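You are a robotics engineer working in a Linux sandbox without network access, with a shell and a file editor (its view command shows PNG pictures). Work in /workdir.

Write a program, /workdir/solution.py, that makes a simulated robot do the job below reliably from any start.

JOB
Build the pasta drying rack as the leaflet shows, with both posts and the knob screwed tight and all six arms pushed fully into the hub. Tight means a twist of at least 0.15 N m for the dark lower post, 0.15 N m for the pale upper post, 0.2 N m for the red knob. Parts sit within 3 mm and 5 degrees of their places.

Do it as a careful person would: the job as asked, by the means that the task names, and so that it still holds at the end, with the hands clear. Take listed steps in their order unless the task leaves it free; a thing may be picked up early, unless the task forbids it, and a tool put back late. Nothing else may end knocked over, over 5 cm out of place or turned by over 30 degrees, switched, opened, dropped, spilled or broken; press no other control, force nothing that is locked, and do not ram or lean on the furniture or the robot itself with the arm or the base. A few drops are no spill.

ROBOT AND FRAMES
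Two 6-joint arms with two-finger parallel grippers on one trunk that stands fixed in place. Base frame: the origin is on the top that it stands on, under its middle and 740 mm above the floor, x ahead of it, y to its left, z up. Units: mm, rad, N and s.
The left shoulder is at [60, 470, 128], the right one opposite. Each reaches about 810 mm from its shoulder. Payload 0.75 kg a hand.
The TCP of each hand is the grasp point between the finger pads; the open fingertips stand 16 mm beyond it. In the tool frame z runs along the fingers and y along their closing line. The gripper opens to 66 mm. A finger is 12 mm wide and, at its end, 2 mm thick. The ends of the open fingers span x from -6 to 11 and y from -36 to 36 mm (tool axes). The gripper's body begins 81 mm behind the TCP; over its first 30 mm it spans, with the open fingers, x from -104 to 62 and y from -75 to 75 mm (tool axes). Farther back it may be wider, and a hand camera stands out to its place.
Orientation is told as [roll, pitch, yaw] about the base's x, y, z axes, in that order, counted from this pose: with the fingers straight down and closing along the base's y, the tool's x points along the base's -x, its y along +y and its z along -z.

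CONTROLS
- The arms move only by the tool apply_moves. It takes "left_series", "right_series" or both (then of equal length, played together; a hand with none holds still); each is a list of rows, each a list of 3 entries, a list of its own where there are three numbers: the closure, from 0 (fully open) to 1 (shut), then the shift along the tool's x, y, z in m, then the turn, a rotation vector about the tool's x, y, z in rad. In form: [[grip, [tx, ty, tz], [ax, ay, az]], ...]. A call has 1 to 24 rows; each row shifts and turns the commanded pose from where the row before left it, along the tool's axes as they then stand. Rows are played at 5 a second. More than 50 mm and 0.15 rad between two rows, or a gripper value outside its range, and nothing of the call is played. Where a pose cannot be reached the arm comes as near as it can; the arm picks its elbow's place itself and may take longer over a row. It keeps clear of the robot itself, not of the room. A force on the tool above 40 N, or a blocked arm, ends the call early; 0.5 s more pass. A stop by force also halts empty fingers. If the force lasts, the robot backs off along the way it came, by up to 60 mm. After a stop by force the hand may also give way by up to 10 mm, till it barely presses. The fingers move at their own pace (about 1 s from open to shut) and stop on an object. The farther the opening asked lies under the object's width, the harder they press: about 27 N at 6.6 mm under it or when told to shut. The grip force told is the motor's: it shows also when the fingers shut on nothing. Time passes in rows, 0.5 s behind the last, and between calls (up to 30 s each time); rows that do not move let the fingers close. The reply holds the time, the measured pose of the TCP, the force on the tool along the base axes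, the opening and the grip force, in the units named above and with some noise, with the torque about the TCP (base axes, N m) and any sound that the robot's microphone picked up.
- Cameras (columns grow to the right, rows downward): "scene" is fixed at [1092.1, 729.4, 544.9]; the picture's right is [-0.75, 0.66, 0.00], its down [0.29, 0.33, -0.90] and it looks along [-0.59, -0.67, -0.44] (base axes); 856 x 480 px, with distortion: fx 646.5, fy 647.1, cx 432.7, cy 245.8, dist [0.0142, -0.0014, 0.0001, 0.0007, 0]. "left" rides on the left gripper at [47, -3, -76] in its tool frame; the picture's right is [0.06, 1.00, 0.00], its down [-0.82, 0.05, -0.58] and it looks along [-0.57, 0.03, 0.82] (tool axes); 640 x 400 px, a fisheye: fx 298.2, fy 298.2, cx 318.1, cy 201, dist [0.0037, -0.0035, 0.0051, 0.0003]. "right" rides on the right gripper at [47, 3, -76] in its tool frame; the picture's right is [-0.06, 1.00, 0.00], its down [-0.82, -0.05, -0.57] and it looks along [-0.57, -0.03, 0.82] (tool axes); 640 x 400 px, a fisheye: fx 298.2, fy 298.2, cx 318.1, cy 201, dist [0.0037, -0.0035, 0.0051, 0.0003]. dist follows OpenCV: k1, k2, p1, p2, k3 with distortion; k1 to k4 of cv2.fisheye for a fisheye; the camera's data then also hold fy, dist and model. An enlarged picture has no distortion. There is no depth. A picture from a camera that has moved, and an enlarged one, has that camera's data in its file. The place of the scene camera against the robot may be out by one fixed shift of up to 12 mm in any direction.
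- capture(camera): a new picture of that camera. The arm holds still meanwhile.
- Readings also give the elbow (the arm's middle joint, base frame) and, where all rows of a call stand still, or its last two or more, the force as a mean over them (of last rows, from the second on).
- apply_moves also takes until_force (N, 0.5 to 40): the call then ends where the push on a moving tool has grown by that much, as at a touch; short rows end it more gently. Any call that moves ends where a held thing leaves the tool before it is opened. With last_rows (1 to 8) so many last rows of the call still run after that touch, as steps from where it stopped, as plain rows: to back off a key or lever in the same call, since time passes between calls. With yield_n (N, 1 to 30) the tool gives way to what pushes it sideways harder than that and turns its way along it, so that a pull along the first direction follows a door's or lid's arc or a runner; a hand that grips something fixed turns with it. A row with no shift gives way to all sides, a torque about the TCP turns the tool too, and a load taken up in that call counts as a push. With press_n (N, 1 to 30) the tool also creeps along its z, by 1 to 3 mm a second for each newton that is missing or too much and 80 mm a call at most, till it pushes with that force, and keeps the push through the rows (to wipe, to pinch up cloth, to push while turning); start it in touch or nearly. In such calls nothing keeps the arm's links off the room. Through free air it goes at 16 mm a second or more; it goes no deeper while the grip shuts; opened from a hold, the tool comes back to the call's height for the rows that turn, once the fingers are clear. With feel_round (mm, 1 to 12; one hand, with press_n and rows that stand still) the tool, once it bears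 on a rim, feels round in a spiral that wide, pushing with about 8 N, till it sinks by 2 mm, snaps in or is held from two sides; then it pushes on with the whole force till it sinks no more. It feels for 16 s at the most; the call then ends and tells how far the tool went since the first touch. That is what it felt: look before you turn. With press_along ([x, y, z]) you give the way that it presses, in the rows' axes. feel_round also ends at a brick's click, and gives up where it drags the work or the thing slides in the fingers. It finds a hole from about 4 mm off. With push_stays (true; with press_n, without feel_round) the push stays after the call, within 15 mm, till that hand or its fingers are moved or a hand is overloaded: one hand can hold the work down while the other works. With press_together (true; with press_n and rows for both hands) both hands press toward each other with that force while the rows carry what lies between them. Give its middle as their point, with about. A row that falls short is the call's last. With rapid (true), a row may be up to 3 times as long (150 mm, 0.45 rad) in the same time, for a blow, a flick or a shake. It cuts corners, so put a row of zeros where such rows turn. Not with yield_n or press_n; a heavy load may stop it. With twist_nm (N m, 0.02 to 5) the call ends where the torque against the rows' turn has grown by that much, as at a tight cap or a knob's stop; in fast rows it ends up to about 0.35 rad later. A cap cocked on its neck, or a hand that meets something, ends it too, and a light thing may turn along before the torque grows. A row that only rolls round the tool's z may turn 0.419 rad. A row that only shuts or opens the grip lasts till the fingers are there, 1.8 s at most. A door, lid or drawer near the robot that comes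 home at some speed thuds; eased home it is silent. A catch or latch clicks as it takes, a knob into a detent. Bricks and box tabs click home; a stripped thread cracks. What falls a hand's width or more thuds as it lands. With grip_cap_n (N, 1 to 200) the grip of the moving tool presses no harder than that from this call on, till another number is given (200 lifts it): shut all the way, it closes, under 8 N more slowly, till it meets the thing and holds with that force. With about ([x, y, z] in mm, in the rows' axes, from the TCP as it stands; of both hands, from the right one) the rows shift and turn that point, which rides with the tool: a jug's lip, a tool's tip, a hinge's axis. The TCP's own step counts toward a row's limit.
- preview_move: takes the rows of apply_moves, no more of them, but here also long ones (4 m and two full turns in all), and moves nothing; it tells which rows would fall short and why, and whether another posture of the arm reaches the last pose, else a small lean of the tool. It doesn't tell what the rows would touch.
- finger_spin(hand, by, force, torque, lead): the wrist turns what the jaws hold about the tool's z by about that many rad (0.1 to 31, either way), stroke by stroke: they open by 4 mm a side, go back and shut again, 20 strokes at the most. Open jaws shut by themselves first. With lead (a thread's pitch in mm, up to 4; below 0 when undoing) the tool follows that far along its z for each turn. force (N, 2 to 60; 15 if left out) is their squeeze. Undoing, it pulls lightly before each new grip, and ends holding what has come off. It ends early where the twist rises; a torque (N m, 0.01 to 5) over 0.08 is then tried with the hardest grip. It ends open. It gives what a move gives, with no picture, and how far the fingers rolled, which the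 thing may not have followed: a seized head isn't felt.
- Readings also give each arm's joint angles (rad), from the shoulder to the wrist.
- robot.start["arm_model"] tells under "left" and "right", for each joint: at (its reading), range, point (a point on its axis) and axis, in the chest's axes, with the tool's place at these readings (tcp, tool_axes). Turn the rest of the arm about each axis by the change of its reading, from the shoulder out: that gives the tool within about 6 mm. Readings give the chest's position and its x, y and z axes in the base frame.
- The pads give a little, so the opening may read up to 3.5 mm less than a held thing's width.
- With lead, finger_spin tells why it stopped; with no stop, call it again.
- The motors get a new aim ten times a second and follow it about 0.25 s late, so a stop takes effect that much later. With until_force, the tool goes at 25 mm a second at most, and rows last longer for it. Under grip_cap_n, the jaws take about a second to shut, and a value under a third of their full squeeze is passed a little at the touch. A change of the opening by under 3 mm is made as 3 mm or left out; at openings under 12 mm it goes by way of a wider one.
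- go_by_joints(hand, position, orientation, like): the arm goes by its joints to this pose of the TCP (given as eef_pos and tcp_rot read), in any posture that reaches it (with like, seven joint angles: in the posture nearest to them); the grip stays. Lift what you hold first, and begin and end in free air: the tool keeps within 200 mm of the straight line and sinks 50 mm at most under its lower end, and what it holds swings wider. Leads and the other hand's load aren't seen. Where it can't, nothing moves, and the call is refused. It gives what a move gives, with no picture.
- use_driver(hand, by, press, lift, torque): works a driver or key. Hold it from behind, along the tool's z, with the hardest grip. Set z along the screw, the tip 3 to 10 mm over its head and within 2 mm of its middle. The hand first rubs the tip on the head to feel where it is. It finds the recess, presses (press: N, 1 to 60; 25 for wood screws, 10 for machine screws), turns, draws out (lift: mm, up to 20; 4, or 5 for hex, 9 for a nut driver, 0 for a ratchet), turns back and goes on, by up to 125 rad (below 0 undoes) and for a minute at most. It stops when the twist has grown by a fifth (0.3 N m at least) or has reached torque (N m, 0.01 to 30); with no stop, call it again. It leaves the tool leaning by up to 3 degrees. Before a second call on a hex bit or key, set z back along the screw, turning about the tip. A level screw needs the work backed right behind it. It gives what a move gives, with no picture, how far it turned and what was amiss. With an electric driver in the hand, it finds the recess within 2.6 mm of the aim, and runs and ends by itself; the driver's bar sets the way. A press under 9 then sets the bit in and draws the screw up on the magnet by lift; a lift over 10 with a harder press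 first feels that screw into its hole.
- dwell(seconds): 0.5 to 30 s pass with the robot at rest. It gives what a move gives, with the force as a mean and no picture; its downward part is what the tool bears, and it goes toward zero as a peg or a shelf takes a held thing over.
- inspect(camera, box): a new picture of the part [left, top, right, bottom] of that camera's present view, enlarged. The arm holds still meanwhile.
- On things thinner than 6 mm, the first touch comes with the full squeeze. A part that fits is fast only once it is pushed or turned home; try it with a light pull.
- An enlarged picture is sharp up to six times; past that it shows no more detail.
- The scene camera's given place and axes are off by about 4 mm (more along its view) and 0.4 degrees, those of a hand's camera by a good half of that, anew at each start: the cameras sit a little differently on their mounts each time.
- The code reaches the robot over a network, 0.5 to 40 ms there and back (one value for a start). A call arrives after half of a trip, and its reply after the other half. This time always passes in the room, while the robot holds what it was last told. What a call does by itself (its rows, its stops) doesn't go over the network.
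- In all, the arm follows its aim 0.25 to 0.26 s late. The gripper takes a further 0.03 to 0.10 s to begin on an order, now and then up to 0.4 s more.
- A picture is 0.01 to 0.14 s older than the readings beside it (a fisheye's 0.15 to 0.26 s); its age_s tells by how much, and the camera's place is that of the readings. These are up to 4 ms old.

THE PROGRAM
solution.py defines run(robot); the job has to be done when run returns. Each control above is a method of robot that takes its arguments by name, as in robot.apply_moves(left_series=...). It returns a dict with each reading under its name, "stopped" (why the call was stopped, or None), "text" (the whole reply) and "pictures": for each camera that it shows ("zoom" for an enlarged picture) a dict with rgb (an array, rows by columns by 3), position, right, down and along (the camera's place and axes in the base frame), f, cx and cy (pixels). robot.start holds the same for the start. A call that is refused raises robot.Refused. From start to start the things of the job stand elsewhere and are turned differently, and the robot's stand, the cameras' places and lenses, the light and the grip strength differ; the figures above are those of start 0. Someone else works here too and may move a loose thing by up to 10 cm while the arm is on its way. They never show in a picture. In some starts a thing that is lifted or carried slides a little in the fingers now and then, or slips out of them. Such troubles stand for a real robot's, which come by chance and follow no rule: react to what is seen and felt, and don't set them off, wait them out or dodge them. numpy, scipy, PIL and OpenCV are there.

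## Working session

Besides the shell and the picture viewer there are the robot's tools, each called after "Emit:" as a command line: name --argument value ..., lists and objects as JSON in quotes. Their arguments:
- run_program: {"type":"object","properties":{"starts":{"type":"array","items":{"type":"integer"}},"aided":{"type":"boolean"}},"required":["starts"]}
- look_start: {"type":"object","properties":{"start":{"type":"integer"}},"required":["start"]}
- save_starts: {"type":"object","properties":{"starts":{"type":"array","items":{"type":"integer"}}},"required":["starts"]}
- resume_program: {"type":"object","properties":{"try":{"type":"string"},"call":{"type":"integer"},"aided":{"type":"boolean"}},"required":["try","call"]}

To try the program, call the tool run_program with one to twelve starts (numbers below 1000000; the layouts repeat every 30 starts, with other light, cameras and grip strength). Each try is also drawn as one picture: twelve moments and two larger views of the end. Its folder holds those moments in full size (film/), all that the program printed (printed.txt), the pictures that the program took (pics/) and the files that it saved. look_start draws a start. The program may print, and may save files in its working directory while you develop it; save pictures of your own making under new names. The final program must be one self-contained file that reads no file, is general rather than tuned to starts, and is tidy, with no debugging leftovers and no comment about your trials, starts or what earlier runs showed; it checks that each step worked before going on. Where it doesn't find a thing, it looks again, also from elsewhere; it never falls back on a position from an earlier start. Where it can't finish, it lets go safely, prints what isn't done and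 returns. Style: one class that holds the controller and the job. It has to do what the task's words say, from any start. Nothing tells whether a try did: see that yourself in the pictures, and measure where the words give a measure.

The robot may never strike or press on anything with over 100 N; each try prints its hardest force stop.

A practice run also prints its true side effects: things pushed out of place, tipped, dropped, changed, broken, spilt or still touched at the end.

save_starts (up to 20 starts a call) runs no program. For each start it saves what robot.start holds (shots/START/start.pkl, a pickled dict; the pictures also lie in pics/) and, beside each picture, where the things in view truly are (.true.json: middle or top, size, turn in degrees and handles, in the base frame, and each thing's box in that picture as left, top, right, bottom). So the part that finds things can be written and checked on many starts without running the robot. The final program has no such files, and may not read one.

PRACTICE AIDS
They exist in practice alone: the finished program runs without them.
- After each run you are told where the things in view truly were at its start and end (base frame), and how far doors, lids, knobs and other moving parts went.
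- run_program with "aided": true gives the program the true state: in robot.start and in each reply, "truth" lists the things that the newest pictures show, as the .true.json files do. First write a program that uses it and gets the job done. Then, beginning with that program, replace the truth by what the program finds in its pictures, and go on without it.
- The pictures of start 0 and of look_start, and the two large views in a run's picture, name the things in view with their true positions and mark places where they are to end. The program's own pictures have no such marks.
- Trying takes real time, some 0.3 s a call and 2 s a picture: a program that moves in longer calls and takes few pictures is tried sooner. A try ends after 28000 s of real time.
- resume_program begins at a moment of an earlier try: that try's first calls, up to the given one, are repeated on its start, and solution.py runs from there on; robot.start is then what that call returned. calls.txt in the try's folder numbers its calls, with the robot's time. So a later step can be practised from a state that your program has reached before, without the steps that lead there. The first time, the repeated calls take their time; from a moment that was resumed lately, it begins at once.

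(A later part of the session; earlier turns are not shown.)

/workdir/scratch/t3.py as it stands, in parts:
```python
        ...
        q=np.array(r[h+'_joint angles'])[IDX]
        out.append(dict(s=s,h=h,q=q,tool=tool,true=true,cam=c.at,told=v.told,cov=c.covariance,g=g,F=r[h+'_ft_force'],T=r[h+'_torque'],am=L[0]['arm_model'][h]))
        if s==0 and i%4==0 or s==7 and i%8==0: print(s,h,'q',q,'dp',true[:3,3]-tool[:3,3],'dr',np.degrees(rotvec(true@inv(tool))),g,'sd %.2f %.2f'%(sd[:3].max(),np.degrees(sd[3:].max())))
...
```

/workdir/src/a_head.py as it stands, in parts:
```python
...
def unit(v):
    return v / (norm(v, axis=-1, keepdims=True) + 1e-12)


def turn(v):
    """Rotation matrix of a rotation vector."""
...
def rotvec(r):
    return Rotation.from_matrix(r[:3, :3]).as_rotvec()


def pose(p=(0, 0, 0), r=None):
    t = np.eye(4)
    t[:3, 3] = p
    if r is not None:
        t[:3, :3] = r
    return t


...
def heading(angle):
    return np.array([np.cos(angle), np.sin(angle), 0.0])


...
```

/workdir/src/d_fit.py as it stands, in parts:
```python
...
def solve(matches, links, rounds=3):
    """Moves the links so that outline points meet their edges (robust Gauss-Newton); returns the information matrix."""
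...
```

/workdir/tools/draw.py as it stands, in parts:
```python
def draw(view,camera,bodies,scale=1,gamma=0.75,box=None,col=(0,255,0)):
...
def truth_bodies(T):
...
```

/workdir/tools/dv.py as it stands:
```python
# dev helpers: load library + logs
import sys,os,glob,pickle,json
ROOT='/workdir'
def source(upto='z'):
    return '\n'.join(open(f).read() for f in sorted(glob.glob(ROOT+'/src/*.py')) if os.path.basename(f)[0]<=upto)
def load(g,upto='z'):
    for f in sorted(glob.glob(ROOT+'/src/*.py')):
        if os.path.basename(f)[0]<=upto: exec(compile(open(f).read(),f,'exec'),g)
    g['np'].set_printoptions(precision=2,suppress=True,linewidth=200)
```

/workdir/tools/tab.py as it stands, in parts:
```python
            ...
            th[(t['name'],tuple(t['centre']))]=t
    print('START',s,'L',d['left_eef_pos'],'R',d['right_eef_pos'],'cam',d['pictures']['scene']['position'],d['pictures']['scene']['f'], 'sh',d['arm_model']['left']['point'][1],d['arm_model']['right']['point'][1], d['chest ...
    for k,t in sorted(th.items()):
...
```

```bash
cd /workdir; cat > scratch/t4.py <<'E'
import sys; sys.path.insert(0,'tools'); import dv; dv.load(globals())
import pickle; from kin import Kin
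from scipy.optimize import least_squares
D=pickle.load(open('scratch/cal.pkl','rb'))
def grav(K,q):
    p,R,J=K.fk(q,True); c=p-R[:,2]*115
    Jc=J[:3]+np.cross(J[3:].T,c-p).T
    w=p-R[:,2]*200; Jw=J[:3]+np.cross(J[3:].T,w-p).T
    return np.r_[0,-Jw[2,1]/500,-Jw[2,2]/300,-Jc[2,3]/85,-Jc[2,4]/85,(np.cross(-R[:,0],-EZ)@J[3:,5])]
for mode in ('off','off+grav','all'):
  for s in (0,1,7):
    for h in ('left','right'):
        S=[d for d in D if d['s']==s and d['h']==h]; K=Kin(S[0]['am'])
        for d in S: d['gr']=grav(K,d['q']); d['fk']=pose(*K.fk(d['q'])); d['J']=K.fk(d['q'],True)[2]
        def res(x,raw=False):
            o=[]
            for d in S:
                dq=x[:6]+(x[15:21]*d['gr'] if mode!='off' else 0)
                T=pose(*K.fk(d['q']+rad(dq)))@inv(d['fk'])@d['tool']
                if mode=='all': T=pose(x[12:15],turn(rad(np.r_[x[21:23],0])))@T
                Tm=d['true']@inv(pose(x[6:9],turn(rad(x[9:12]))))
                e=np.r_[Tm[:3,3]-T[:3,3],np.degrees(rotvec(Tm@inv(T)))]
                o.append(e)
            o=np.array(o)
            if raw: return o
            return np.r_[(o/np.r_[.5,.5,.5,.2,.2,.2]).ravel(),x[:6]/3,x[6:9]/2.5,x[9:12]/0.3,x[12:15]/3,x[15:21]/2,x[21:]/0.5]
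        r=least_squares(res,np.zeros(23),loss='soft_l1'); e=res(r.x,True); x=r.x
        print(mode,s,h,'rms',e.std(0),'off',x[:6],*(['mount',x[6:12],'grav',x[16:21]] if mode!='off' else []),*(['base',x[12:15],x[21:]] if mode=='all' else []))
        if mode=='off+grav' and s==0:
            for i,(d,ee) in enumerate(zip(S,e)):
                if h=='left': print('   ',np.degrees(np.linalg.solve(d['J'],np.r_[ee[:3],rad(ee[3:])])),np.sign(np.round(d['q']-S[i-1]['q'],2)),d['gr'][3:])
E
python3 scratch/t4.py
```

```text
off 0 left rms [1.47 1.39 1.78 0.32 0.27 0.16] off [ 1.    0.96 -1.18 -3.02  1.88 -0.51]
off 0 right rms [1.23 0.94 1.81 0.22 0.26 0.16] off [-1.09  0.15  0.08  1.65  0.54  5.  ]
off 1 left rms [2.03 1.54 1.84 0.31 0.39 0.11] off [ 1.55  0.81 -0.94 -4.09  1.22 -0.36]
off 1 right rms [1.06 0.77 1.13 0.12 0.2  0.18] off [-1.87 -0.49  0.72  4.95 -0.57 -1.35]
off 7 left rms [2.52 2.33 3.48 0.27 0.69 0.17] off [ 0.21 -1.02  1.08 -0.01 -1.59  0.74]
off 7 right rms [1.34 1.84 1.32 0.34 0.37 0.14] off [ 2.13 -0.52  0.67 -3.99 -1.25  1.9 ]
off+grav 0 left rms [1.41 1.38 1.44 0.31 0.3  0.13] off [ 0.97  1.64  2.89 -3.    2.03 -0.55] mount [ 0.73  1.36 -1.76 -0.01 -0.11  0.01] grav [-0.68 -4.29  0.08  0.32 -0.39]
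    [-0.12  0.08 -0.13  0.08  0.08 -0.08] [ 1.  1.  1. -1. -1.  1.] [-0.    0.02  0.01]
    [-0.19  0.02 -0.08  0.1   0.04 -0.11] [ 0.  1. -1.  0.  1.  0.] [-0.    0.01  0.01]
    [-0.04  0.06 -0.13  0.02  0.02 -0.05] [-1.  1. -1.  0. -1. -1.] [-0.   -0.01  0.  ]
    [-0.14  0.06 -0.06  0.06 -0.04 -0.15] [ 1. -1.  1.  0. -1. -1.] [-0.   -0.02  0.  ]
    [-0.13 -0.26  0.54  0.03 -0.46 -0.19] [ 1.  1. -1.  0.  1. -1.] [-0.  0.  0.]
    [-0.31  0.81 -1.77  0.27  1.47 -0.18] [ 1.  1. -1.  0.  0.  1.] [-0.  0.  0.]
    [ 0.04  0.67 -1.38  0.09  1.06  0.12] [-1.  1. -1.  0.  1. -1.] [-0.   -0.01  0.01]
    [ 0.17  0.93 -1.53 -0.01  1.27 -0.17] [-1. -1.  1. -1.  1. -1.] [ 0.32 -0.11  0.03]
    [ 0.12  2.66 -4.92 -0.73  2.75 -0.57] [ 1.  1. -1. -1.  1.  1.] [ 0.28 -0.17 -0.27]
    [-0.05 -3.91  7.84 -1.47 -2.77 -2.59] [-1.  0. -1.  1.  1. -1.] [-0.47 -0.11  0.25]
    [-0.07  2.3  -4.51  0.12  2.91  0.05] [-1. -1.  1. -1. -1.  1.] [ 0.04 -0.26 -0.05]
    [ 0.02  0.81 -2.38 -0.02  1.27  0.21] [-1. -1.  1.  1. -1. -1.] [-0.15 -0.01 -0.13]
    [ 0.08  1.98 -3.44 -0.32  2.41  0.22] [ 1.  1. -1. -1.  1. -1.] [-0.04 -0.25 -0.26]
    [-0.14 -0.22  0.36  0.16 -0.36 -0.14] [-1. -1.  1. -1. -1. -1.] [ 0.05 -0.27 -0.21]
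    [-0.05 -0.17  0.36  0.07 -0.21 -0.13] [-1. -1.  1. -1.  1. -1.] [ 0.06 -0.26 -0.02]
    [ 0.33  0.04  0.03 -0.17  0.18  0.31] [ 1. -1.  1. -1. -1.  1.] [ 0.41 -0.28 -0.42]
    [ 0.52  0.04  0.12 -0.01 -0.19  0.48] [-1.  1. -1.  1.  1. -1.] [-0.29 -0.33  0.38]
    [-0.63 -0.02  0.46  0.34 -0.47 -1.04] [ 1.  1. -1. -1.  1.  1.] [ 0.02 -0.58  0.05]
    [ 0.31 -0.    0.12 -0.09 -0.18  0.37] [-1. -1.  1.  1. -1. -1.] [-0.08  0.22  0.04]
    [-0.11 -0.44  0.76  0.14 -0.58 -0.32] [ 1.  1. -1.  1.  1. -1.] [-0.27  0.22  0.15]
    [ 0.53 -0.51  0.57 -0.03 -0.5   0.11] [-1. -1.  1.  1.  1. -1.] [-0.6   0.03 -0.1 ]
    [ 0.24 -0.36  0.4  -0.07 -0.3   0.15] [ 1. -1. -1. -1.  1.  1.] [-0.01 -0.19  0.05]
off+grav 0 right rms [1.04 0.93 1.66 0.22 0.3  0.11] off [-1.12  0.77  1.99  1.71  0.88  4.97] mount [-0.94  0.63  1.77 -0.01 -0.14  0.02] grav [-0.61 -2.23  0.44  0.95 -0.63]
off+grav 1 left rms [2.09 1.57 1.4  0.3  0.41 0.12] off [ 1.52  1.59 -1.02 -4.04  1.26 -0.4 ] mount [-1.33 -2.13  2.65 -0.15 -0.11  0.01] grav [-0.76 -0.01  0.31 -0.5  -0.42]
off+grav 1 right rms [1.07 0.73 1.17 0.15 0.19 0.17] off [-1.88 -0.79  1.75  4.98 -0.5  -1.36] mount [ 2.31  0.01 -2.99  0.3  -0.19 -0.02] grav [ 0.3  -1.08  0.35  0.3  -0.4 ]
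off+grav 7 left rms [2.26 2.17 2.99 0.3  0.63 0.13] off [ 0.13 -2.32 -1.14  0.14 -1.43  0.68] mount [ 0.58 -0.13  4.08 -0.52 -0.21 -0.  ] grav [ 1.31  2.18  1.27  0.41 -1.08]
off+grav 7 right rms [1.09 1.94 1.08 0.41 0.33 0.15] off [ 2.15 -1.48  0.78 -4.22 -1.33  1.94] mount [ 3.16  1.14  3.81  0.21 -0.43  0.01] grav [ 0.82  0.04  1.16 -0.22  0.07]
all 0 left rms [1.21 1.22 1.46 0.3  0.25 0.12] off [ 1.08 -0.03  2.83 -3.04  2.53 -0.44] mount [ 0.25  0.92 -1.64 -0.05 -0.14  0.01] grav [ 0.21 -3.78  0.12  0.18 -0.08] base [ 4.37 -0.86 -3.53] [-0.06  0.04]
all 0 right rms [0.77 0.94 1.52 0.21 0.24 0.11] off [-0.66  0.3   2.    1.57  1.11  5.45] mount [-1.03  1.01  1.75  0.05 -0.03  0.03] grav [-0.25 -2.33  0.25  0.49 -0.25] base [ 2.1  -1.89 -0.53] [ 0.27 -0.04]
all 1 left rms [1.52 1.19 1.13 0.27 0.35 0.19] off [ 1.09  0.1   0.47 -3.81  1.95 -0.82] mount [-1.41 -2.01  4.34 -0.08 -0.16  0.02] grav [ 0.04 -1.02  0.48  0.15 -0.2 ] base [ 5.95 -3.58 -6.28] [ 0.24 -0.41]
all 1 right rms [0.53 0.48 1.12 0.13 0.21 0.18] off [-1.52 -0.22  0.23  4.92 -0.43 -1.  ] mount [ 2.16  0.44 -3.96  0.3  -0.13 -0.01] grav [ 0.16  0.06  0.14 -0.02 -0.18] base [-0.05 -2.3  -0.5 ] [ 0.2  -0.26]
all 7 left rms [1.96 0.89 2.89 0.25 0.64 0.06] off [-0.17  0.4  -2.87 -0.32 -1.08  0.37] mount [ 0.42  0.38  0.31 -0.44 -0.1  -0.01] grav [ 0.29  2.04  0.5   0.09 -0.39] base [-7.65 -3.31 -0.58] [-0.45 -0.41]
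all 7 right rms [0.45 0.6  1.02 0.21 0.28 0.15] off [ 1.18 -0.38  0.3  -4.09 -2.13  1.07] mount [ 2.15  0.18  0.53  0.22 -0.3   0.01] grav [ 0.45  0.47  0.27 -0.31 -0.07] base [-5.61  4.52 -0.71] [ 0.01 -0.37]
```

```bash
cd /workdir; cat > scratch/t5.py <<'E'
import sys; sys.path.insert(0,'tools'); import dv; dv.load(globals())
import pickle; from kin import Kin
D=pickle.load(open('scratch/cal.pkl','rb'))
def skew(v): return np.array([[0,-v[2],v[1]],[v[2],0,-v[0]],[-v[1],v[0],0]])
def frames(K,q):
    out=[]
    for n in range(7):
        R=np.eye(3); t=np.zeros(3)
        for i in range(n):
            Ri=turn(K.ax[i]*(q[i]-K.at[i])); t=t+R@(K.pt[i]-Ri@K.pt[i]); R=R@Ri
        out.append(pose(R@(K.pt[min(n,5)] if n<6 else K.tcp)+t,R))
    return out
def feats(K,d,mode,prev):
    q=d['q']; p,R,J=K.fk(q,True); F=[J*rad(3)]
    F.append(np.vstack([R*2.5,np.zeros((3,3))])); F.append(np.vstack([np.zeros((3,3)),R*rad(.3)]))
    fr=frames(K,q)
    if 'len' in mode:
        for f in fr[:6]: F.append(np.vstack([f[:3,:3]*2.5,np.zeros((3,3))]))
    if 'ax' in mode:
        for f in fr[:6]: F.append(np.vstack([-skew(p-f[:3,3])@f[:3,:3],f[:3,:3]])*rad(0.3))
    if 'sin' in mode: F+= [J*np.sin(q)*rad(1),J*np.cos(q)*rad(1)]
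    if 'sn2' in mode: F+= [J*np.sin(2*q)*rad(.5),J*np.cos(2*q)*rad(.5)]
    if 'grav' in mode:
        c=p-R[:,2]*115; Jc=J[:3]+np.cross(J[3:].T,c-p).T
        F.append(J*(Jc[2]/np.r_[500,500,300,85,85,85])*rad(1))
    if 'back' in mode: F.append(J*np.sign(q-prev)*(np.abs(q-prev)>0.02)*rad(0.3))
    if 'poly' in mode:
        for x in (p-[480,0,190])/100: F.append(np.vstack([np.eye(3)*x*2,np.zeros((3,3))]))
    return np.hstack(F)
W=np.r_[.4,.4,.4,rad([.1,.1,.1])]
for mode in ('','len','ax','sin','sin sn2','grav','back','poly','len ax','len grav','len back','len sin','sin back','len sin back','len sin sn2 back','len ax sin sn2 back grav'):
    E=[];LO=[]
    for s in (0,1,7):
      for h in ('left','right'):
        S=[d for d in D if d['s']==s and d['h']==h]; K=Kin(S[0]['am'])
        A=np.array([feats(K,d,mode,S[i-1]['q'])/W[:,None] for i,d in enumerate(S)]); y=np.array([np.r_[d['true'][:3,3]-d['tool'][:3,3],rotvec(d['true']@inv(d['tool']))]/W for d in S])
        # second-order part of the big offsets
        def sol(A,y): A=A.reshape(-1,A.shape[2]); return np.linalg.solve(A.T@A+np.eye(A.shape[1]),A.T@y.ravel())
        x=sol(A,y); dq=x[:6]*rad(3)
        for i,d in enumerate(S):
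            T0=pose(*K.fk(d['q'])); T1=pose(*K.fk(d['q']+dq)); y[i]-=(np.r_[T1[:3,3]-T0[:3,3],rotvec(T1@inv(T0))]-K.fk(d['q'],True)[2]@dq)/W
        x=sol(A,y); E+=list((y-A@x)*W)
        for i in range(len(S)):
            k=np.arange(len(S))!=i; LO.append((y[i]-A[i]@sol(A[k],y[k]))*W)
        if mode=='len sin back': print(s,h,'back',x[-6:]*0.3,'sin',x[-18:-12],x[-12:-6])
    f=lambda E:(np.sqrt((np.array(E)**2).mean(0))*np.r_[1,1,1,57.3,57.3,57.3])
    print('%-26s'%mode,f(E),'LOO',f(LO))
E
python3 scratch/t5.py
```

```text
                           [1.75 1.62 2.05 0.29 0.38 0.16] LOO [2.   1.8  2.18 0.32 0.43 0.17]
len                        [1.05 0.96 1.59 0.25 0.35 0.14] LOO [1.55 1.27 2.04 0.27 0.4  0.16]
ax                         [1.43 1.25 1.69 0.25 0.34 0.14] LOO [1.85 1.52 1.98 0.3  0.42 0.18]
sin                        [1.41 1.25 1.72 0.29 0.35 0.19] LOO [1.78 1.49 2.07 0.34 0.45 0.22]
sin sn2                    [1.37 1.22 1.67 0.29 0.35 0.18] LOO [1.78 1.48 2.12 0.34 0.47 0.24]
grav                       [1.59 1.59 1.69 0.3  0.39 0.15] LOO [1.86 1.8  1.99 0.34 0.47 0.16]
back                       [1.6  1.42 2.03 0.28 0.37 0.18] LOO [1.88 1.63 2.34 0.32 0.45 0.21]
poly                       [1.1  0.95 1.56 0.27 0.36 0.15] LOO [1.46 1.22 1.99 0.29 0.41 0.16]
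len ax                     [1.08 0.92 1.45 0.23 0.33 0.13] LOO [1.7  1.31 2.07 0.27 0.41 0.16]
len grav                   [1.04 0.95 1.56 0.24 0.33 0.14] LOO [1.54 1.29 2.05 0.29 0.43 0.16]
len back                   [1.01 0.95 1.48 0.24 0.34 0.15] LOO [1.55 1.32 2.12 0.28 0.41 0.17]
len sin                    [0.99 0.96 1.54 0.24 0.3  0.13] LOO [1.5  1.33 2.14 0.3  0.42 0.18]
sin back                   [1.32 1.19 1.61 0.28 0.35 0.19] LOO [1.76 1.5  2.18 0.33 0.48 0.24]
0 left back [-0.06  0.1  -0.02 -0.01  0.03 -0.07] sin [-0.17  0.35 -1.48 -0.05  0.46  0.13] [-0.58  0.04 -1.03  0.19 -0.18 -0.15]
0 right back [ 0.01 -0.01  0.04 -0.06  0.02  0.01] sin [-0.01  0.49 -0.34  0.   -1.66  0.06] [-0.07  1.36  0.01 -0.35  0.52 -0.02]
1 left back [-0.07  0.07 -0.05  0.06  0.08 -0.08] sin [ 0.39  1.34 -0.78 -0.13 -1.37  0.02] [ 0.65  1.38 -1.16  0.12  0.51 -0.05]
1 right back [-0.04 -0.02 -0.11  0.05 -0.   -0.03] sin [-0.08  0.12  0.16 -0.19 -0.12  0.07] [-0.47 -0.46 -0.06  0.66  0.22 -0.05]
7 left back [ 0.07 -0.19  0.01 -0.01 -0.08  0.07] sin [ 0.04  0.01  3.44 -0.24 -1.45 -0.04] [ 0.01 -1.33  1.67  1.37  0.72 -0.01]
7 right back [-0.08 -0.09 -0.11 -0.02 -0.07 -0.05] sin [ 0.37  0.13 -0.09  0.59 -0.27  0.06] [ 0.39  0.37  0.2  -0.48 -0.09  0.06]
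len sin back               [0.96 0.94 1.37 0.23 0.29 0.13] LOO [1.54 1.38 2.23 0.3  0.45 0.2 ]
len sin sn2 back           [0.94 0.93 1.33 0.22 0.29 0.13] LOO [1.54 1.39 2.31 0.31 0.47 0.23]
len ax sin sn2 back grav   [0.92 0.88 1.23 0.21 0.26 0.11] LOO [1.64 1.48 2.3  0.3  0.47 0.23]
```

```bash
cd /workdir; cat > scratch/t6.py <<'E'
exec(open('scratch/t5.py').read().split("for mode in")[0])
mode=''
for s,h in ((7,'left'),(1,'left')):
        S=[d for d in D if d['s']==s and d['h']==h]; K=Kin(S[0]['am'])
        print(s,h)
        for i,d in enumerate(S):
            m=inv(d['tool'])@d['told']
            print(i,d['tool'][:3,3].round(),'q',d['q'],'dp',(d['true'][:3,3]-d['tool'][:3,3]).round(1),'dr',np.degrees(rotvec(d['true']@inv(d['tool']))).round(1),d['g'][0],m[:3,3].round(1))
E
python3 scratch/t6.py
```

```text
7 left
0 [421. 329. 206.] q [0.37 0.09 1.54 0.01 1.51 0.36] dp [-1.1 -2.3  0. ] dr [-0.3 -1.7  0.5] 336 [ 47.3  -3.2 -76.7]
1 [419. 330. 261.] q [0.37 0.09 1.35 0.01 1.7  0.36] dp [-2.  -1.2 -0.3] dr [-0.3 -1.7  0.6] 296 [ 47.2  -3.3 -76.5]
2 [478. 330. 182.] q [0.32 0.29 1.34 0.01 1.52 0.32] dp [-1.3 -1.6 -0.8] dr [-0.2 -1.9  0.5] 292 [ 47.6  -3.6 -76.8]
3 [402. 249. 173.] q [ 0.57  0.18  1.52  0.01  1.46 -0.12] dp [-0.8 -3.5 -0.1] dr [-0.7 -1.8  0.5] 361 [ 47.   -3.4 -76.4]
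4 [420. 181. 202.] q [ 0.68  0.36  1.17  0.    1.61 -0.37] dp [-2.  -4.  -1.1] dr [-0.8 -2.1  0.5] 409 [ 47.1  -3.5 -76.7]
5 [430. 152. 182.] q [0.71 0.47 1.06 0.   1.62 0.36] dp [-2.3 -4.4  0.1] dr [-0.7 -1.6  0.6] 298 [ 47.1  -3.5 -76.5]
6 [539. 300. 171.] q [ 0.34  0.56  0.95  0.01  1.63 -1.23] dp [-0.1 -1.4 -0.1] dr [-0.4 -1.9  0.6] 523 [ 46.2  -3.4 -76.6]
7 [542. 398. 155.] q [ 0.28  0.55  1.05 -0.32  1.66 -1.31] dp [ 0.7  0.  -2.1] dr [-1.2 -2.2  0. ] 308 [ 46.9  -3.4 -76.6]
8 [540. 252. 153.] q [ 0.53  0.93  0.37 -0.33  2.03  1.23] dp [-3.3 -3.3 -2.2] dr [-0.1 -1.4  0.4] 334 [ 47.5  -2.5 -76.8]
9 [497. 197. 198.] q [ 0.36  0.95  0.26  0.64  2.15 -1.3 ] dp [ 2.  -2.3  0.8] dr [-0.6 -2.9  1.4] 215 [ 45.5  -3.3 -76.5]
10 [549. 403. 178.] q [ 0.15  0.79  0.53 -0.05  2.09  2.81] dp [-1.2 -0.6 -3.9] dr [-0.5 -1.2  0.6] 192 [ 46.7  -2.2 -76.6]
11 [556. 398. 163.] q [0.09 0.53 1.03 0.15 1.6  2.49] dp [ -8.    0.3 -14. ] dr [-0.3  1.2  0.6] 257 [ 47.3  -1.6 -76.7]
12 [461. 236. 196.] q [0.51 0.61 0.81 0.04 2.   1.86] dp [-2.9 -4.  -1.6] dr [-0.5 -1.4  0.6] 324 [ 47.6  -2.1 -76.7]
13 [428. 428. 203.] q [ 0.14  0.23  1.38 -0.05  1.82  0.68] dp [-1.4 -0.1 -0.6] dr [ 0.3 -1.5  0.3] 173 [ 47.4  -2.7 -76.8]
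14 [381. 439. 250.] q [ 0.13  0.06  1.45 -0.05  1.9  -0.13] dp [-2.7  1.3 -3.4] dr [ 0.1 -2.2  0.5] 221 [ 47.8  -3.3 -76.8]
15 [375. 441. 233.] q [ 0.36  0.02  1.62 -0.44  1.81  0.02] dp [-5.7 -4.3 -5.5] dr [ 0.5 -3.2  0.1] 146 [ 47.6  -3.1 -76.7]
16 [371. 443. 239.] q [-0.1   0.06  1.54  0.32  1.91 -0.23] dp [-2.2  1.9 -3.5] dr [ 0.8 -1.6  0.6] 337 [ 47.7  -4.  -76.2]
17 [393. 438. 231.] q [ 0.11  0.32  1.25 -0.03  2.19 -0.12] dp [-2.9  0.2 -5.1] dr [ 0.2 -1.9  0.2] 212 [ 47.5  -3.5 -76.2]
18 [396. 437. 225.] q [ 0.06 -0.21  1.83  0.08  1.31 -0.17] dp [-1.6  1.5  1.7] dr [ 0.1 -1.7  0.8] 290 [ 47.2  -3.9 -76.8]
19 [398. 204. 248.] q [ 0.54  0.07  1.46  0.28  1.38 -0.44] dp [-2.8 -3.5 -1.8] dr [-0.6 -2.3  1. ] 340 [ 46.4  -3.9 -76.6]
20 [430. 348. 244.] q [ 0.01 -0.01  1.66  0.64  1.42 -1.68] dp [-1.1 -0.2 -0.2] dr [ 0.2 -1.6  1.4] 310 [ 46.   -3.1 -76.2]
21 [361. 447. 318.] q [ 0.07 -0.03  1.31  0.02  2.04 -0.15] dp [-3.2  0.9 -1.5] dr [ 0.4 -1.9  0.7] 241 [ 47.4  -3.6 -76.8]
1 left
0 [419. 330. 206.] q [0.37 0.08 1.55 0.   1.5  0.37] dp [ 4.2  1.4 -3.4] dr [ 4.4 -0.4 -2.2] 267 [ 47.7  -3.  -76.4]
1 [419. 330. 262.] q [0.37 0.09 1.35 0.   1.7  0.37] dp [ 3.   0.9 -4.1] dr [ 4.3 -0.6 -1.5] 252 [ 47.6  -2.6 -76.4]
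2 [476. 329. 181.] q [0.33 0.28 1.35 0.   1.51 0.33] dp [ 3.7 -0.6 -2.8] dr [ 4.6 -0.2 -2.1] 239 [ 47.6  -2.9 -76.5]
3 [403. 250. 174.] q [ 0.57  0.18  1.51  0.    1.46 -0.13] dp [ 4.  -0.  -4.6] dr [ 4.3 -1.2 -2.4] 333 [ 47.4  -3.3 -76.5]
4 [419. 182. 202.] q [ 0.68  0.35  1.17 -0.    1.61 -0.37] dp [ 3.  -0.2 -4.9] dr [ 4.2 -1.6 -1.7] 543 [ 47.1  -3.5 -76.4]
5 [429. 152. 182.] q [ 0.71  0.46  1.07 -0.    1.61  0.36] dp [ 4.4 -0.1 -4.7] dr [ 4.1 -1.9 -1.7] 292 [ 47.5  -3.1 -76.3]
6 [539. 298. 171.] q [ 0.34  0.56  0.95  0.    1.63 -1.23] dp [-0.2 -1.2 -3.1] dr [ 4.5  0.2 -1.7] 448 [ 46.9  -3.3 -76.5]
7 [542. 397. 155.] q [ 0.28  0.55  1.05 -0.32  1.66 -1.3 ] dp [ 0.9 -0.4 -0.6] dr [ 3.8  0.4 -1.6] 251 [ 47.   -3.7 -76.7]
8 [540. 252. 161.] q [ 0.54  0.93  0.34 -0.33  2.05  1.24] dp [-1.   0.3 -0.6] dr [ 3.9 -0.6  0.1] 247 [ 46.9  -2.6 -76.7]
9 [498. 196. 193.] q [ 0.37  0.98  0.21  0.64  2.16 -1.28] dp [-6.  -2.  -7.4] dr [ 3.9 -1.2 -0.6] 292 [ 46.5  -3.5 -76.1]
10 [548. 401. 182.] q [ 0.16  0.78  0.54 -0.05  2.08  2.81] dp [-0.5  1.2 -1.3] dr [ 4.   1.2 -0.7] 101 [ 46.5  -2.4 -76.3]
11 [560. 395. 162.] q [0.09 0.54 1.01 0.14 1.59 2.5 ] dp [ 2.7  2.7 -1.9] dr [ 4.3  0.3 -1.9] 127 [ 46.7  -2.1 -76.2]
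12 [462. 235. 196.] q [0.52 0.61 0.81 0.04 1.99 1.86] dp [ 4.2  2.7 -2.9] dr [ 4.3 -0.8 -1.3] 244 [ 47.2  -1.8 -76.6]
13 [428. 425. 204.] q [ 0.15  0.23  1.38 -0.05  1.81  0.69] dp [ 1.5  0.1 -1.8] dr [ 4.5  0.2 -1.8] 100 [ 47.6  -2.4 -76.3]
14 [382. 436. 249.] q [ 0.14  0.06  1.46 -0.06  1.9  -0.11] dp [-0.1  0.6 -2.7] dr [ 4.1  0.3 -1.5] 158 [ 47.8  -3.  -76.3]
15 [374. 438. 232.] q [ 0.36  0.02  1.63 -0.43  1.81  0.03] dp [ 1.2 -2.4  0.4] dr [ 5.1 -1.2 -1.5] 93 [ 47.9  -2.8 -76.4]
16 [372. 440. 239.] q [-0.1   0.05  1.54  0.32  1.89 -0.23] dp [-2.3 -1.1 -6.4] dr [ 3.8  0.9 -2.3] 285 [ 47.8  -3.6 -76.6]
17 [395. 435. 231.] q [ 0.12  0.32  1.25 -0.02  2.19 -0.11] dp [3.3 1.6 0.3] dr [ 3.2  1.3 -2. ] 90 [ 48.2  -2.9 -75.8]
18 [397. 434. 225.] q [ 0.07 -0.21  1.84  0.07  1.29 -0.15] dp [ 1.9  1.8 -4.1] dr [ 4.2  0.9 -2.2] 153 [ 47.2  -3.2 -76.6]
19 [398. 202. 245.] q [ 0.55  0.08  1.46  0.27  1.37 -0.43] dp [ 1.2 -1.2 -9.2] dr [ 4.3 -1.6 -2.1] 512 [ 47.1  -3.5 -76.5]
20 [432. 348. 241.] q [ 0.01 -0.01  1.67  0.64  1.42 -1.68] dp [ -5.4  -4.9 -10.5] dr [ 4.2  0.4 -2.9] 447 [ 46.2  -3.2 -76.2]
21 [360. 444. 318.] q [ 0.08 -0.04  1.32  0.01  2.04 -0.13] dp [-2.  -0.  -4.2] dr [ 3.9  0.3 -0.7] 159 [ 47.8  -3.  -76.6]
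```

```bash
cd /workdir
cat > src/e_arm.py <<'E'

# ---------------------------------------------------------------- the arms' kinematics

JOINTS = [0, 1, 3, 4, 5, 6]


def about_y(a):
    c, s, o = np.cos(a), np.sin(a), np.zeros_like(a)
    return np.stack([c, o, s, o, o + 1, o, -s, o, c], -1).reshape(np.shape(a) + (3, 3))


def about_z(a):
    c, s, o = np.cos(a), np.sin(a), np.zeros_like(a)
    return np.stack([c, -s, o, s, c, o, o, o, o + 1], -1).reshape(np.shape(a) + (3, 3))


def make_arm(name, start):
    """Link lengths and conventions of one arm; joint angles are kept with the right arm's signs."""
    told = start["arm_model"][name]
    point, side = np.array(told["point"]), -np.sign(told["axis"][0][2])
    sign = np.array([-side, 1, 1, -side, 1, -side])
    upper = point[3] - point[1]
    return Record(name=name, side=side, sign=sign, shoulder=point[1] + start["chest position"],
                  upper=norm(upper), fore=norm(point[5] - point[3]), hand=norm(told["tcp"] - point[5]),
                  lean=np.arctan2(upper @ heading(sign[0] * told["at"][0]), upper[2]) - told["at"][1],
                  limits=np.sort(np.array(told["range"])[JOINTS] * sign[:, None], axis=1))


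def skeleton(arm, q):
    """Elbow, wrist and tool pose at the joint angles q."""
    waist = about_z(q[0])
    elbow = arm.shoulder + waist @ about_y(q[1] + arm.lean)[:, 2] * arm.upper
    forearm = waist @ about_y(q[1] + q[2])
    wrist = elbow + forearm[:, 2] * arm.fore
    axes = forearm @ about_z(q[3]) @ about_y(q[4]) @ about_z(q[5])
    return elbow, wrist, pose(wrist + axes[:, 2] * arm.hand, axes)


def forward(arm, q):
    return skeleton(arm, q)[2]


def jacobian(arm, q):
    """Shift and turn of the tool (base axes) per radian of each joint."""
    elbow, wrist, tool = skeleton(arm, q)
    across = about_z(q[0])[:, 1]
    axes = np.array([EZ, across, across, unit(wrist - elbow), (tool[:3, :3] @ about_z(-q[5]))[:, 1], tool[:3, 2]])
    origins = np.array([arm.shoulder, arm.shoulder, elbow, wrist, wrist, wrist])
    return np.vstack([np.cross(axes, tool[:3, 3] - origins).T, axes.T])


def inverse(arm, tools):
    """Joint angles (elbow up, wrist bent down) for tool poses, and by how many mm the wrist could reach farther."""
    d = tools[..., :3, 3] - tools[..., :3, 2] * arm.hand - arm.shoulder
    reach = norm(d, axis=-1)
    waist = np.arctan2(d[..., 1], d[..., 0])
    at_shoulder = np.arccos(np.clip((arm.upper ** 2 + reach ** 2 - arm.fore ** 2) / (2 * arm.upper * reach), -1, 1))
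    bend = np.arccos(np.clip((reach ** 2 - arm.upper ** 2 - arm.fore ** 2) / (2 * arm.upper * arm.fore), -1, 1))
    shoulder = np.arccos(d[..., 2] / reach) - at_shoulder - arm.lean
    elbow = bend + arm.lean
    r = np.swapaxes(about_z(waist) @ about_y(shoulder + elbow), -1, -2) @ tools[..., :3, :3]
    q = np.stack([waist, shoulder, elbow, np.arctan2(r[..., 1, 2], r[..., 0, 2]), np.arccos(np.clip(r[..., 2, 2], -1, 1)),
                  np.arctan2(r[..., 2, 1], -r[..., 2, 0])], -1)
    return q, arm.upper + arm.fore - reach

E
cat > src/k_robot.py <<'E'

# ---------------------------------------------------------------- the controller and the job

class RackBuilder:
    def __init__(self, robot):
        self.robot = robot
        self.arms = [make_arm(name, robot.start) for name in ("left", "right")]
        self.left, self.right = self.arms
        self.note_readings(robot.start)
        for arm in self.arms:
            arm.aim, arm.grip, arm.offsets = arm.q.copy(), 0.0, np.zeros(6)

    # ------------------------------------------------------------ talking to the robot

    def call(self, name, **arguments):
        reply = getattr(self.robot, name)(**arguments)
        if "left_eef_pos" in reply:
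            self.note_readings(reply)
        return reply

    def note_readings(self, reply):
        for arm in self.arms:
            axes = Rotation.from_euler("xyz", reply[arm.name + "_tcp_rot"]).as_matrix() @ DOWN
            arm.read = pose(reply[arm.name + "_eef_pos"], axes)
            q = np.array(reply[arm.name + "_joint angles"])[JOINTS] * arm.sign
            slope, coarse = jacobian(arm, q), forward(arm, q)
            weight = np.r_[np.full(3, 1 / 0.15), np.full(3, 1 / 0.0006)]
            miss = np.r_[arm.read[:3, 3] - coarse[:3, 3], rotvec(axes @ coarse[:3, :3].T)]
            rows = slope * weight[:, None]
            arm.q = q + np.linalg.solve(rows.T @ rows + np.eye(6) / 0.0005 ** 2, rows.T @ (miss * weight))
            arm.force = np.array(reply.get(arm.name + "_mean force", reply[arm.name + "_ft_force"]))
            arm.torque = np.array(reply[arm.name + "_torque"])
            arm.opening, arm.squeeze = reply[arm.name + "_opening"], reply[arm.name + "_grasp_force"]

    def play(self, paths, **options):
        """Plays one row for each set of joint aims; returns why the robot stopped, or None."""
        count = max(len(path) for _, path in paths)
        paths = [(arm, list(path) + [path[-1]] * (count - len(path))) for arm, path in paths]
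        for first in range(0, count, 24):
            series = {}
            for arm, path in paths:
                rows, before = [], forward(arm, arm.aim)
                for q in path[first:first + 24]:
                    after = forward(arm, q)
                    step = inv(before) @ after
                    rows.append([arm.grip, (step[:3, 3] / 1000).tolist(), rotvec(step).tolist()])
                    before, arm.aim = after, np.array(q)
                series[arm.name + "_series"] = rows
            reply = self.call("apply_moves", **series, **options)
            if reply["stopped"]:
                for arm, _ in paths:
                    arm.aim = arm.q.copy()
                return reply["stopped"]
        return None

    def paced(self, arm, waypoints, pace=1.0):
        """Joint aims through the waypoints, spaced so that each row is short enough."""
        rows, q = [], arm.aim
        for goal in waypoints:
            s = np.linspace(0, 1, 5)
            tools = [forward(arm, q + (goal - q) * k) for k in s]
            shift = max(norm(b[:3, 3] - a[:3, 3]) for a, b in zip(tools, tools[1:])) * 4
            angle = max(norm(rotvec(inv(a) @ b)) for a, b in zip(tools, tools[1:])) * 4
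            n = int(max(1, np.ceil(shift / (36 * pace)), np.ceil(angle / (0.135 * min(1.0, 2 * pace)))))
            rows += [q + (goal - q) * (i + 1) / n for i in range(n)]
            q = goal
        return rows

E
cat > tools/build.py <<'E'
# usage: build.py exp.py [upto]  -> solution.py = library + dev hooks + experiment
import sys; sys.path.insert(0,'/workdir/tools'); import dv
src=dv.source(sys.argv[2] if len(sys.argv)>2 else 'y')
out=src+'\n'+open('/workdir/tools/draw.py').read()+'\n'+open('/workdir/tools/hooks.py').read()+'\n'+open(sys.argv[1]).read()
compile(out,'s','exec'); open('/workdir/solution.py','w').write(out)
E
cat > tools/hooks.py <<'E'
import time,traceback,pickle
np.set_printoptions(precision=2,suppress=True,linewidth=220)
LOG=[]; TXT=open('log.txt','w')
def say(*a):
    print(*[('%.2f'%x if isinstance(x,float) else x) for x in a],file=TXT); TXT.flush()
_call=RackBuilder.call
def call(self,name,**kw):
    r=_call(self,name,**kw)
    d={k:v for k,v in r.items() if k not in('pictures',)}; d['call']=name; d['kw']=kw; d['n']=len(LOG)+1
    d['aim']=[a.aim.copy() for a in self.arms]; d['q']=[a.q.copy() for a in self.arms]
    if KEEP_PICS: d['pics']=r.get('pictures')
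    LOG.append(d); self.reply=r
    if 'time_s' in r: self.time=r['time_s']
    if r.get('stopped'): say('  [%d] STOP'%len(LOG),r['stopped'])
    if r.get('sound'): say('  [%d] SOUND'%len(LOG),r['sound'])
    return r
RackBuilder.call=call; KEEP_PICS=False
def run(robot):
    t=time.time()
    try: main(robot)
    except Exception: say(traceback.format_exc()); print(traceback.format_exc()[-600:])
    say('real',time.time()-t); pickle.dump(LOG,open('log.pkl','wb'))
E
mkdir -p exp; cat > exp/e3.py <<'E'
KEEP_PICS=True
def main(robot):
    c=RackBuilder(robot); rng=np.random.default_rng(0)
    for a in c.arms: say(a, a.read-forward(a,a.q))
    def qof(a,p,ya=0,pi=0,ro=0):
        q,m=inverse(a,pose([p[0],a.side*p[1],p[2]],turn(EZ*rad(ya*a.side))@turn(EY*rad(pi))@turn(EX*rad(ro*a.side))@DOWN)); assert m>4,(p,m); return q
    c.play([(a,c.paced(a,[qof(a,[400,330,260])])) for a in c.arms])
    c.play([(a,c.paced(a,[qof(a,[380,170,200],-40,-10)])) if a is c.left else (a,c.paced(a,[qof(a,[400,330,260])])) for a in c.arms])
    for g in (0,0.5,1,0):
        c.left.grip=g; c.play([(c.left,[c.left.aim])]); c.call('capture',camera='left'); c.call('inspect',camera='left',box=[190,80,450,340]); say(g,c.left.opening,c.left.squeeze)
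    for P in ([400,330,260],[330,420,180],[480,300,170],[560,330,160],[440,170,270],[520,160,240,-40,-30],[560,130,200,-40,-45]):
        Q=[qof(a,P[:3],*P[3:]) for a in c.arms]
        c.play([(a,c.paced(a,[q])) for a,q in zip(c.arms,Q)])
        for k in range(10):
            d=rad(rng.choice([-1,1],6)*np.r_[1,2,1.5,1,1,1]*(1 if k<6 else 0.4))
            if k==5: c.call('dwell',seconds=2)
            c.play([(a,c.paced(a,[q+d])) for a,q in zip(c.arms,Q)])
    say(c.reply['text'])
    a=c.left; T=forward(a,qof(a,[400,330,260]))
    r=c.call('go_by_joints',hand='left',position=T[:3,3].tolist(),orientation=[0,0,0]); say(r['text'])
E
python3 tools/build.py exp/e3.py
```

```text
(no output)
```

Emit:
run_program --starts '[0,2]' --aided true

```text
start 0: the program ran to its end; ended at 96 s after 99 calls; force stops 0; side effects: none; picture: runs/006_start0/film.png
truly, at the start (base frame, mm): marble foot middle [563.0, 69.0, 19.0], turned -149.0 degrees; six-sided hub middle [469.0, -221.0, 23.0], turned 98.0 degrees; wooden arm middle [521.0, 338.0, 23.0], turned 90.0 degrees; wooden arm middle [556.0, -254.0, 23.0], turned 98.0 degrees; wooden arm middle [571.0, 338.0, 23.0], turned 90.0 degrees; wooden arm middle [605.0, -247.0, 23.0], turned 98.0 degrees; wooden arm middle [621.0, 338.0, 23.0], turned 90.0 degrees; wooden arm middle [655.0, -240.0, 23.0], turned 98.0 degrees; dark lower post middle [478.0, -321.0, 62.0], turned 98.0 degrees; pale upper post middle [407.0, 370.0, 20.0], turned -91.0 degrees; red knob middle [353.0, 332.0, 17.0], turned -30.0 degrees; pasta drying rack leaflet middle [218.0, 25.0, 133.0], turned 93.0 degrees; blue parts tray middle [524.0, 338.0, 12.0], turned 90.0 degrees
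truly, at the end (base frame, mm): marble foot middle [563.0, 69.0, 19.0], turned -149.0 degrees; six-sided hub middle [469.0, -221.0, 23.0], turned 98.0 degrees; wooden arm middle [521.0, 338.0, 23.0], turned 90.0 degrees; wooden arm middle [556.0, -254.0, 23.0], turned 98.0 degrees; wooden arm middle [571.0, 338.0, 23.0], turned 90.0 degrees; wooden arm middle [605.0, -247.0, 23.0], turned 98.0 degrees; wooden arm middle [621.0, 338.0, 23.0], turned 90.0 degrees; wooden arm middle [655.0, -240.0, 23.0], turned 98.0 degrees; dark lower post middle [478.0, -321.0, 62.0], turned 98.0 degrees; pale upper post middle [407.0, 370.0, 20.0], turned -91.0 degrees; red knob middle [353.0, 332.0, 17.0], turned -30.0 degrees; blue parts tray middle [560.0, -254.0, 12.0], turned 98.0 degrees; blue parts tray middle [524.0, 338.0, 12.0], turned 90.0 degrees; pasta drying rack leaflet middle [218.0, 25.0, 133.0], turned 93.0 degrees

start 2: the program ran to its end; ended at 93 s after 99 calls; force stops 0; side effects: none; picture: runs/006_start2/film.png
truly, at the start (base frame, mm): marble foot middle [539.0, 67.0, 19.0], turned -55.0 degrees; six-sided hub middle [434.0, -219.0, 23.0], turned 75.0 degrees; wooden arm middle [506.0, 387.0, 23.0], turned 88.0 degrees; wooden arm middle [501.0, -283.0, 23.0], turned 75.0 degrees; wooden arm middle [556.0, 385.0, 23.0], turned 88.0 degrees; wooden arm middle [550.0, -296.0, 23.0], turned 75.0 degrees; wooden arm middle [606.0, 384.0, 23.0], turned 88.0 degrees; wooden arm middle [598.0, -309.0, 23.0], turned 75.0 degrees; dark lower post middle [404.0, -315.0, 62.0], turned 75.0 degrees; pale upper post middle [677.0, 430.0, 15.0], turned 74.0 degrees; red knob middle [676.0, 314.0, 17.0], turned -86.0 degrees; blue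 parts tray middle [510.0, 387.0, 12.0], turned 88.0 degrees; pasta drying rack leaflet middle [190.0, 112.0, 133.0], turned 89.0 degrees; blue parts tray middle [505.0, -284.0, 12.0], turned 75.0 degrees
truly, at the end (base frame, mm): marble foot middle [539.0, 67.0, 19.0], turned -55.0 degrees; six-sided hub middle [434.0, -219.0, 23.0], turned 75.0 degrees; wooden arm middle [506.0, 387.0, 23.0], turned 88.0 degrees; wooden arm middle [501.0, -283.0, 23.0], turned 75.0 degrees; wooden arm middle [556.0, 385.0, 23.0], turned 88.0 degrees; wooden arm middle [550.0, -296.0, 23.0], turned 75.0 degrees; wooden arm middle [606.0, 384.0, 23.0], turned 88.0 degrees; wooden arm middle [598.0, -309.0, 23.0], turned 75.0 degrees; dark lower post middle [404.0, -315.0, 62.0], turned 75.0 degrees; pale upper post middle [677.0, 430.0, 15.0], turned 74.0 degrees; red knob middle [676.0, 314.0, 17.0], turned -86.0 degrees; blue parts tray middle [505.0, -284.0, 12.0], turned 75.0 degrees; blue parts tray middle [510.0, 387.0, 12.0], turned 88.0 degrees; pasta drying rack leaflet middle [190.0, 112.0, 133.0], turned 89.0 degrees; small orange jam jar middle [490.0, -223.0, -211.0], turned 90.0 degrees; brown carton left bottom flap middle [515.0, -65.0, -242.0], turned to 0.0 degrees (shut 90.0, open 0.0)
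truly, parts that move: brown carton back bottom flap turns from 90 (shut) to 0 (open) degrees: 0 at the start, 0 to 0 on the way, 0 at the end; brown carton left bottom flap turns from 90 (shut) to 0 (open) degrees: 0 at the start, 0 to 0 on the way, 0 at the end
```

```bash
cd /workdir; grep -v "^\s*\[" runs/006_start0/log.txt | tail -48 | cut -c1-160 | grep -v "^right\|^chest" ; cat > scratch/t7.py <<'E'
import sys; sys.path.insert(0,'tools'); import dv; dv.load(globals())
import pickle
for s in (0,2):
    L=pickle.load(open(f'runs/006_start{s}/log.pkl','rb')); st=pickle.load(open(f'shots/{s}/start.pkl','rb'))
    M=[l for l in L if l['call']=='apply_moves'][6:]
    for k,h in enumerate(('left','right')):
        arm=make_arm(h,st)
        for p in range(7):
            G=M[p*11:p*11+11]; e=np.degrees([l['aim'][k]-l['q'][k] for l in G]); dq=np.degrees(np.diff([l['q'][k] for l in G],axis=0)); e=e[1:]
            up=[np.median(e[dq[:,j]>0.3,j]) if (dq[:,j]>0.3).any() else np.nan for j in range(6)]; dn=[np.median(e[dq[:,j]<-0.3,j]) if (dq[:,j]<-0.3).any() else np.nan for j in range(6)]
            sd=np.sqrt(np.nanmean([np.where(dq[:,j]>0.3,(e[:,j]-up[j])**2,np.where(dq[:,j]<-0.3,(e[:,j]-dn[j])**2,np.nan)) for j in range(6)],1))
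            if p in (0,1,3,6): print(s,h,G[0]['aim'][k][[1,2,4]],'centre',(np.array(up)+dn)/2,'half',(np.array(up)-dn)/2,'sd',sd)
L=pickle.load(open(f'runs/006_start0/log.pkl','rb'))
z=[l['pics']['zoom']['rgb'][:,:,::-1] for l in L if l['call']=='inspect'][:3]
cv2.imwrite('scratch/a.jpg',(255*(np.hstack(z)/255.)**0.6).astype('u1'))
E
python3 scratch/t7.py 2>/dev/null
```

```text
namespace(name='left', side=np.float64(1.0), sign=array([-1.,  1.,  1., -1.,  1., -1.]), shoulder=array([ 59.8, 470. , 128. ]), upper=np.float64(305.85939580140
namespace(name='right', side=np.float64(-1.0), sign=array([1., 1., 1., 1., 1., 1.]), shoulder=array([  59.8, -470. ,  128. ]), upper=np.float64(305.912013494076
0 65.90 0.10
0.50 32.90 0.10
1 0.00 21.40
0 65.90 0.00
time_s: 94.5
left_eef_pos: [555.5, 127.2, 184.4]
left_tcp_rot: [-0.007, -0.752, -0.704]
left_ft_force: [14.4, -8.6, 1.2]
left_torque: [0.14, 0.11, -0.03]
left_opening: 65.9
left_grasp_force: 0.1
left_joint angles: [0.574, 0.4, 0.0, 1.344, 0.157, 0.658, -0.222]
left_elbow: [204.0, 376.8, 381.1]
left joints allow a turn about the tool's z of: [2.793, -3.142]
time_s: 96.4
left_eef_pos: [404.7, 326.5, 248.4]
left_tcp_rot: [0.005, 0.024, -0.007]
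left_ft_force: [12.1, -6.1, 4.6]
left_torque: [-0.17, -0.23, -0.02]
left_opening: 65.9
left_grasp_force: 0.0
left_joint angles: [0.391, 0.066, 0.0, 1.422, 0.005, 1.679, 0.386]
left_elbow: [133.1, 440.0, 423.1]
real 88.46
0 left [0.03 1.42 1.68] centre [-0.15 -0.27 -0.09  0.34 -0.07 -0.09] half [0.23 0.96 0.51 0.14 0.21 0.17] sd [0.1  0.09 0.13 0.07 0.15 0.14]
0 left [-0.26  2.01  1.39] centre [-0.31 -0.22 -0.24  0.4   0.06 -0.34] half [0.29 0.74 0.5  0.15 0.22 0.28] sd [0.17 0.06 0.21 0.16 0.03 0.22]
0 left [0.61 0.9  1.64] centre [-0.23 -1.07  0.43  0.35 -0.13 -0.18] half [0.12 1.2  0.57 0.15 0.15 0.15] sd [0.07 0.29 0.55 0.07 0.23 0.18]
0 left [0.38 1.33 0.65] centre [ 0.15 -0.65 -0.32 -0.1    nan  0.05] half [0.18 1.11 0.44 0.1   nan 0.14] sd [0.12 0.1  0.14 0.34 0.   0.36]
0 right [0.03 1.42 1.68] centre [-0.48 -0.48 -0.1   0.73  0.02 -0.53] half [0.17 0.82 0.41 0.16 0.21 0.14] sd [0.07 0.14 0.25 0.1  0.16 0.23]
0 right [-0.26  2.01  1.39] centre [-0.52 -0.32 -0.1   0.6  -0.   -0.63] half [0.19 0.82 0.59 0.1  0.22 0.14] sd [0.17 0.18 0.21 0.07 0.25 0.26]
0 right [0.61 0.9  1.63] centre [-0.19 -1.47  1.04  0.66 -0.36 -0.24] half [0.1  1.25 0.48 0.16 0.34 0.2 ] sd [0.08 0.28 0.37 0.1  0.35 0.1 ]
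0 right [0.38 1.33 0.65] centre [-0.23 -1.3   0.22  1.52   nan -0.85] half [ 0.15  1.19  0.39  0.03   nan -0.03] sd [0.09 0.01 0.27 0.17 0.17 0.26]
2 left [0.03 1.42 1.68] centre [ 0.09 -0.39 -0.11 -0.09 -0.05  0.12] half [0.15 0.92 0.42 0.07 0.14 0.24] sd [0.11 0.16 0.15 0.1  0.08 0.18]
2 left [-0.26  2.01  1.39] centre [-0.07 -0.17 -0.08  0.11  0.13 -0.14] half [0.27 0.72 0.44 0.11 0.17 0.08] sd [0.08 0.13 0.05 0.11 0.15 0.16]
2 left [0.61 0.9  1.63] centre [ 0.03 -0.81  0.01  0.01 -0.01  0.09] half [0.15 1.09 0.29 0.27 0.06 0.31] sd [0.05 0.14 0.37 0.04 0.13 0.13]
2 left [0.38 1.33 0.65] centre [ 0.11 -0.89 -0.11 -0.55 -0.06  0.28] half [ 0.13  1.16  0.35  0.04 -0.15 -0.02] sd [0.07 0.07 0.17 0.25 0.15 0.34]
2 right [0.03 1.42 1.68] centre [-0.53 -0.31 -0.41  0.75  0.01 -0.32] half [0.24 1.07 0.56 0.17 0.16 0.2 ] sd [0.07 0.06 0.14 0.09 0.15 0.05]
2 right [-0.26  2.01  1.39] centre [-0.28 -0.03 -0.43  0.54  0.14 -0.17] half [0.2  0.76 0.51 0.17 0.16 0.32] sd [0.1  0.11 0.05 0.17 0.2  0.15]
2 right [0.61 0.9  1.64] centre [-0.14 -1.29  0.55  0.6  -0.27  0.  ] half [0.19 1.52 0.77 0.22 0.42 0.28] sd [0.05 0.19 0.27 0.14 0.23 0.1 ]
2 right [0.38 1.33 0.65] centre [-0.16 -1.08 -0.19  1.38 -0.23 -0.45] half [ 0.14  1.3   0.32  0.14 -0.13  0.11] sd [0.04 0.04 0.25 0.23 0.1  0.29]
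```

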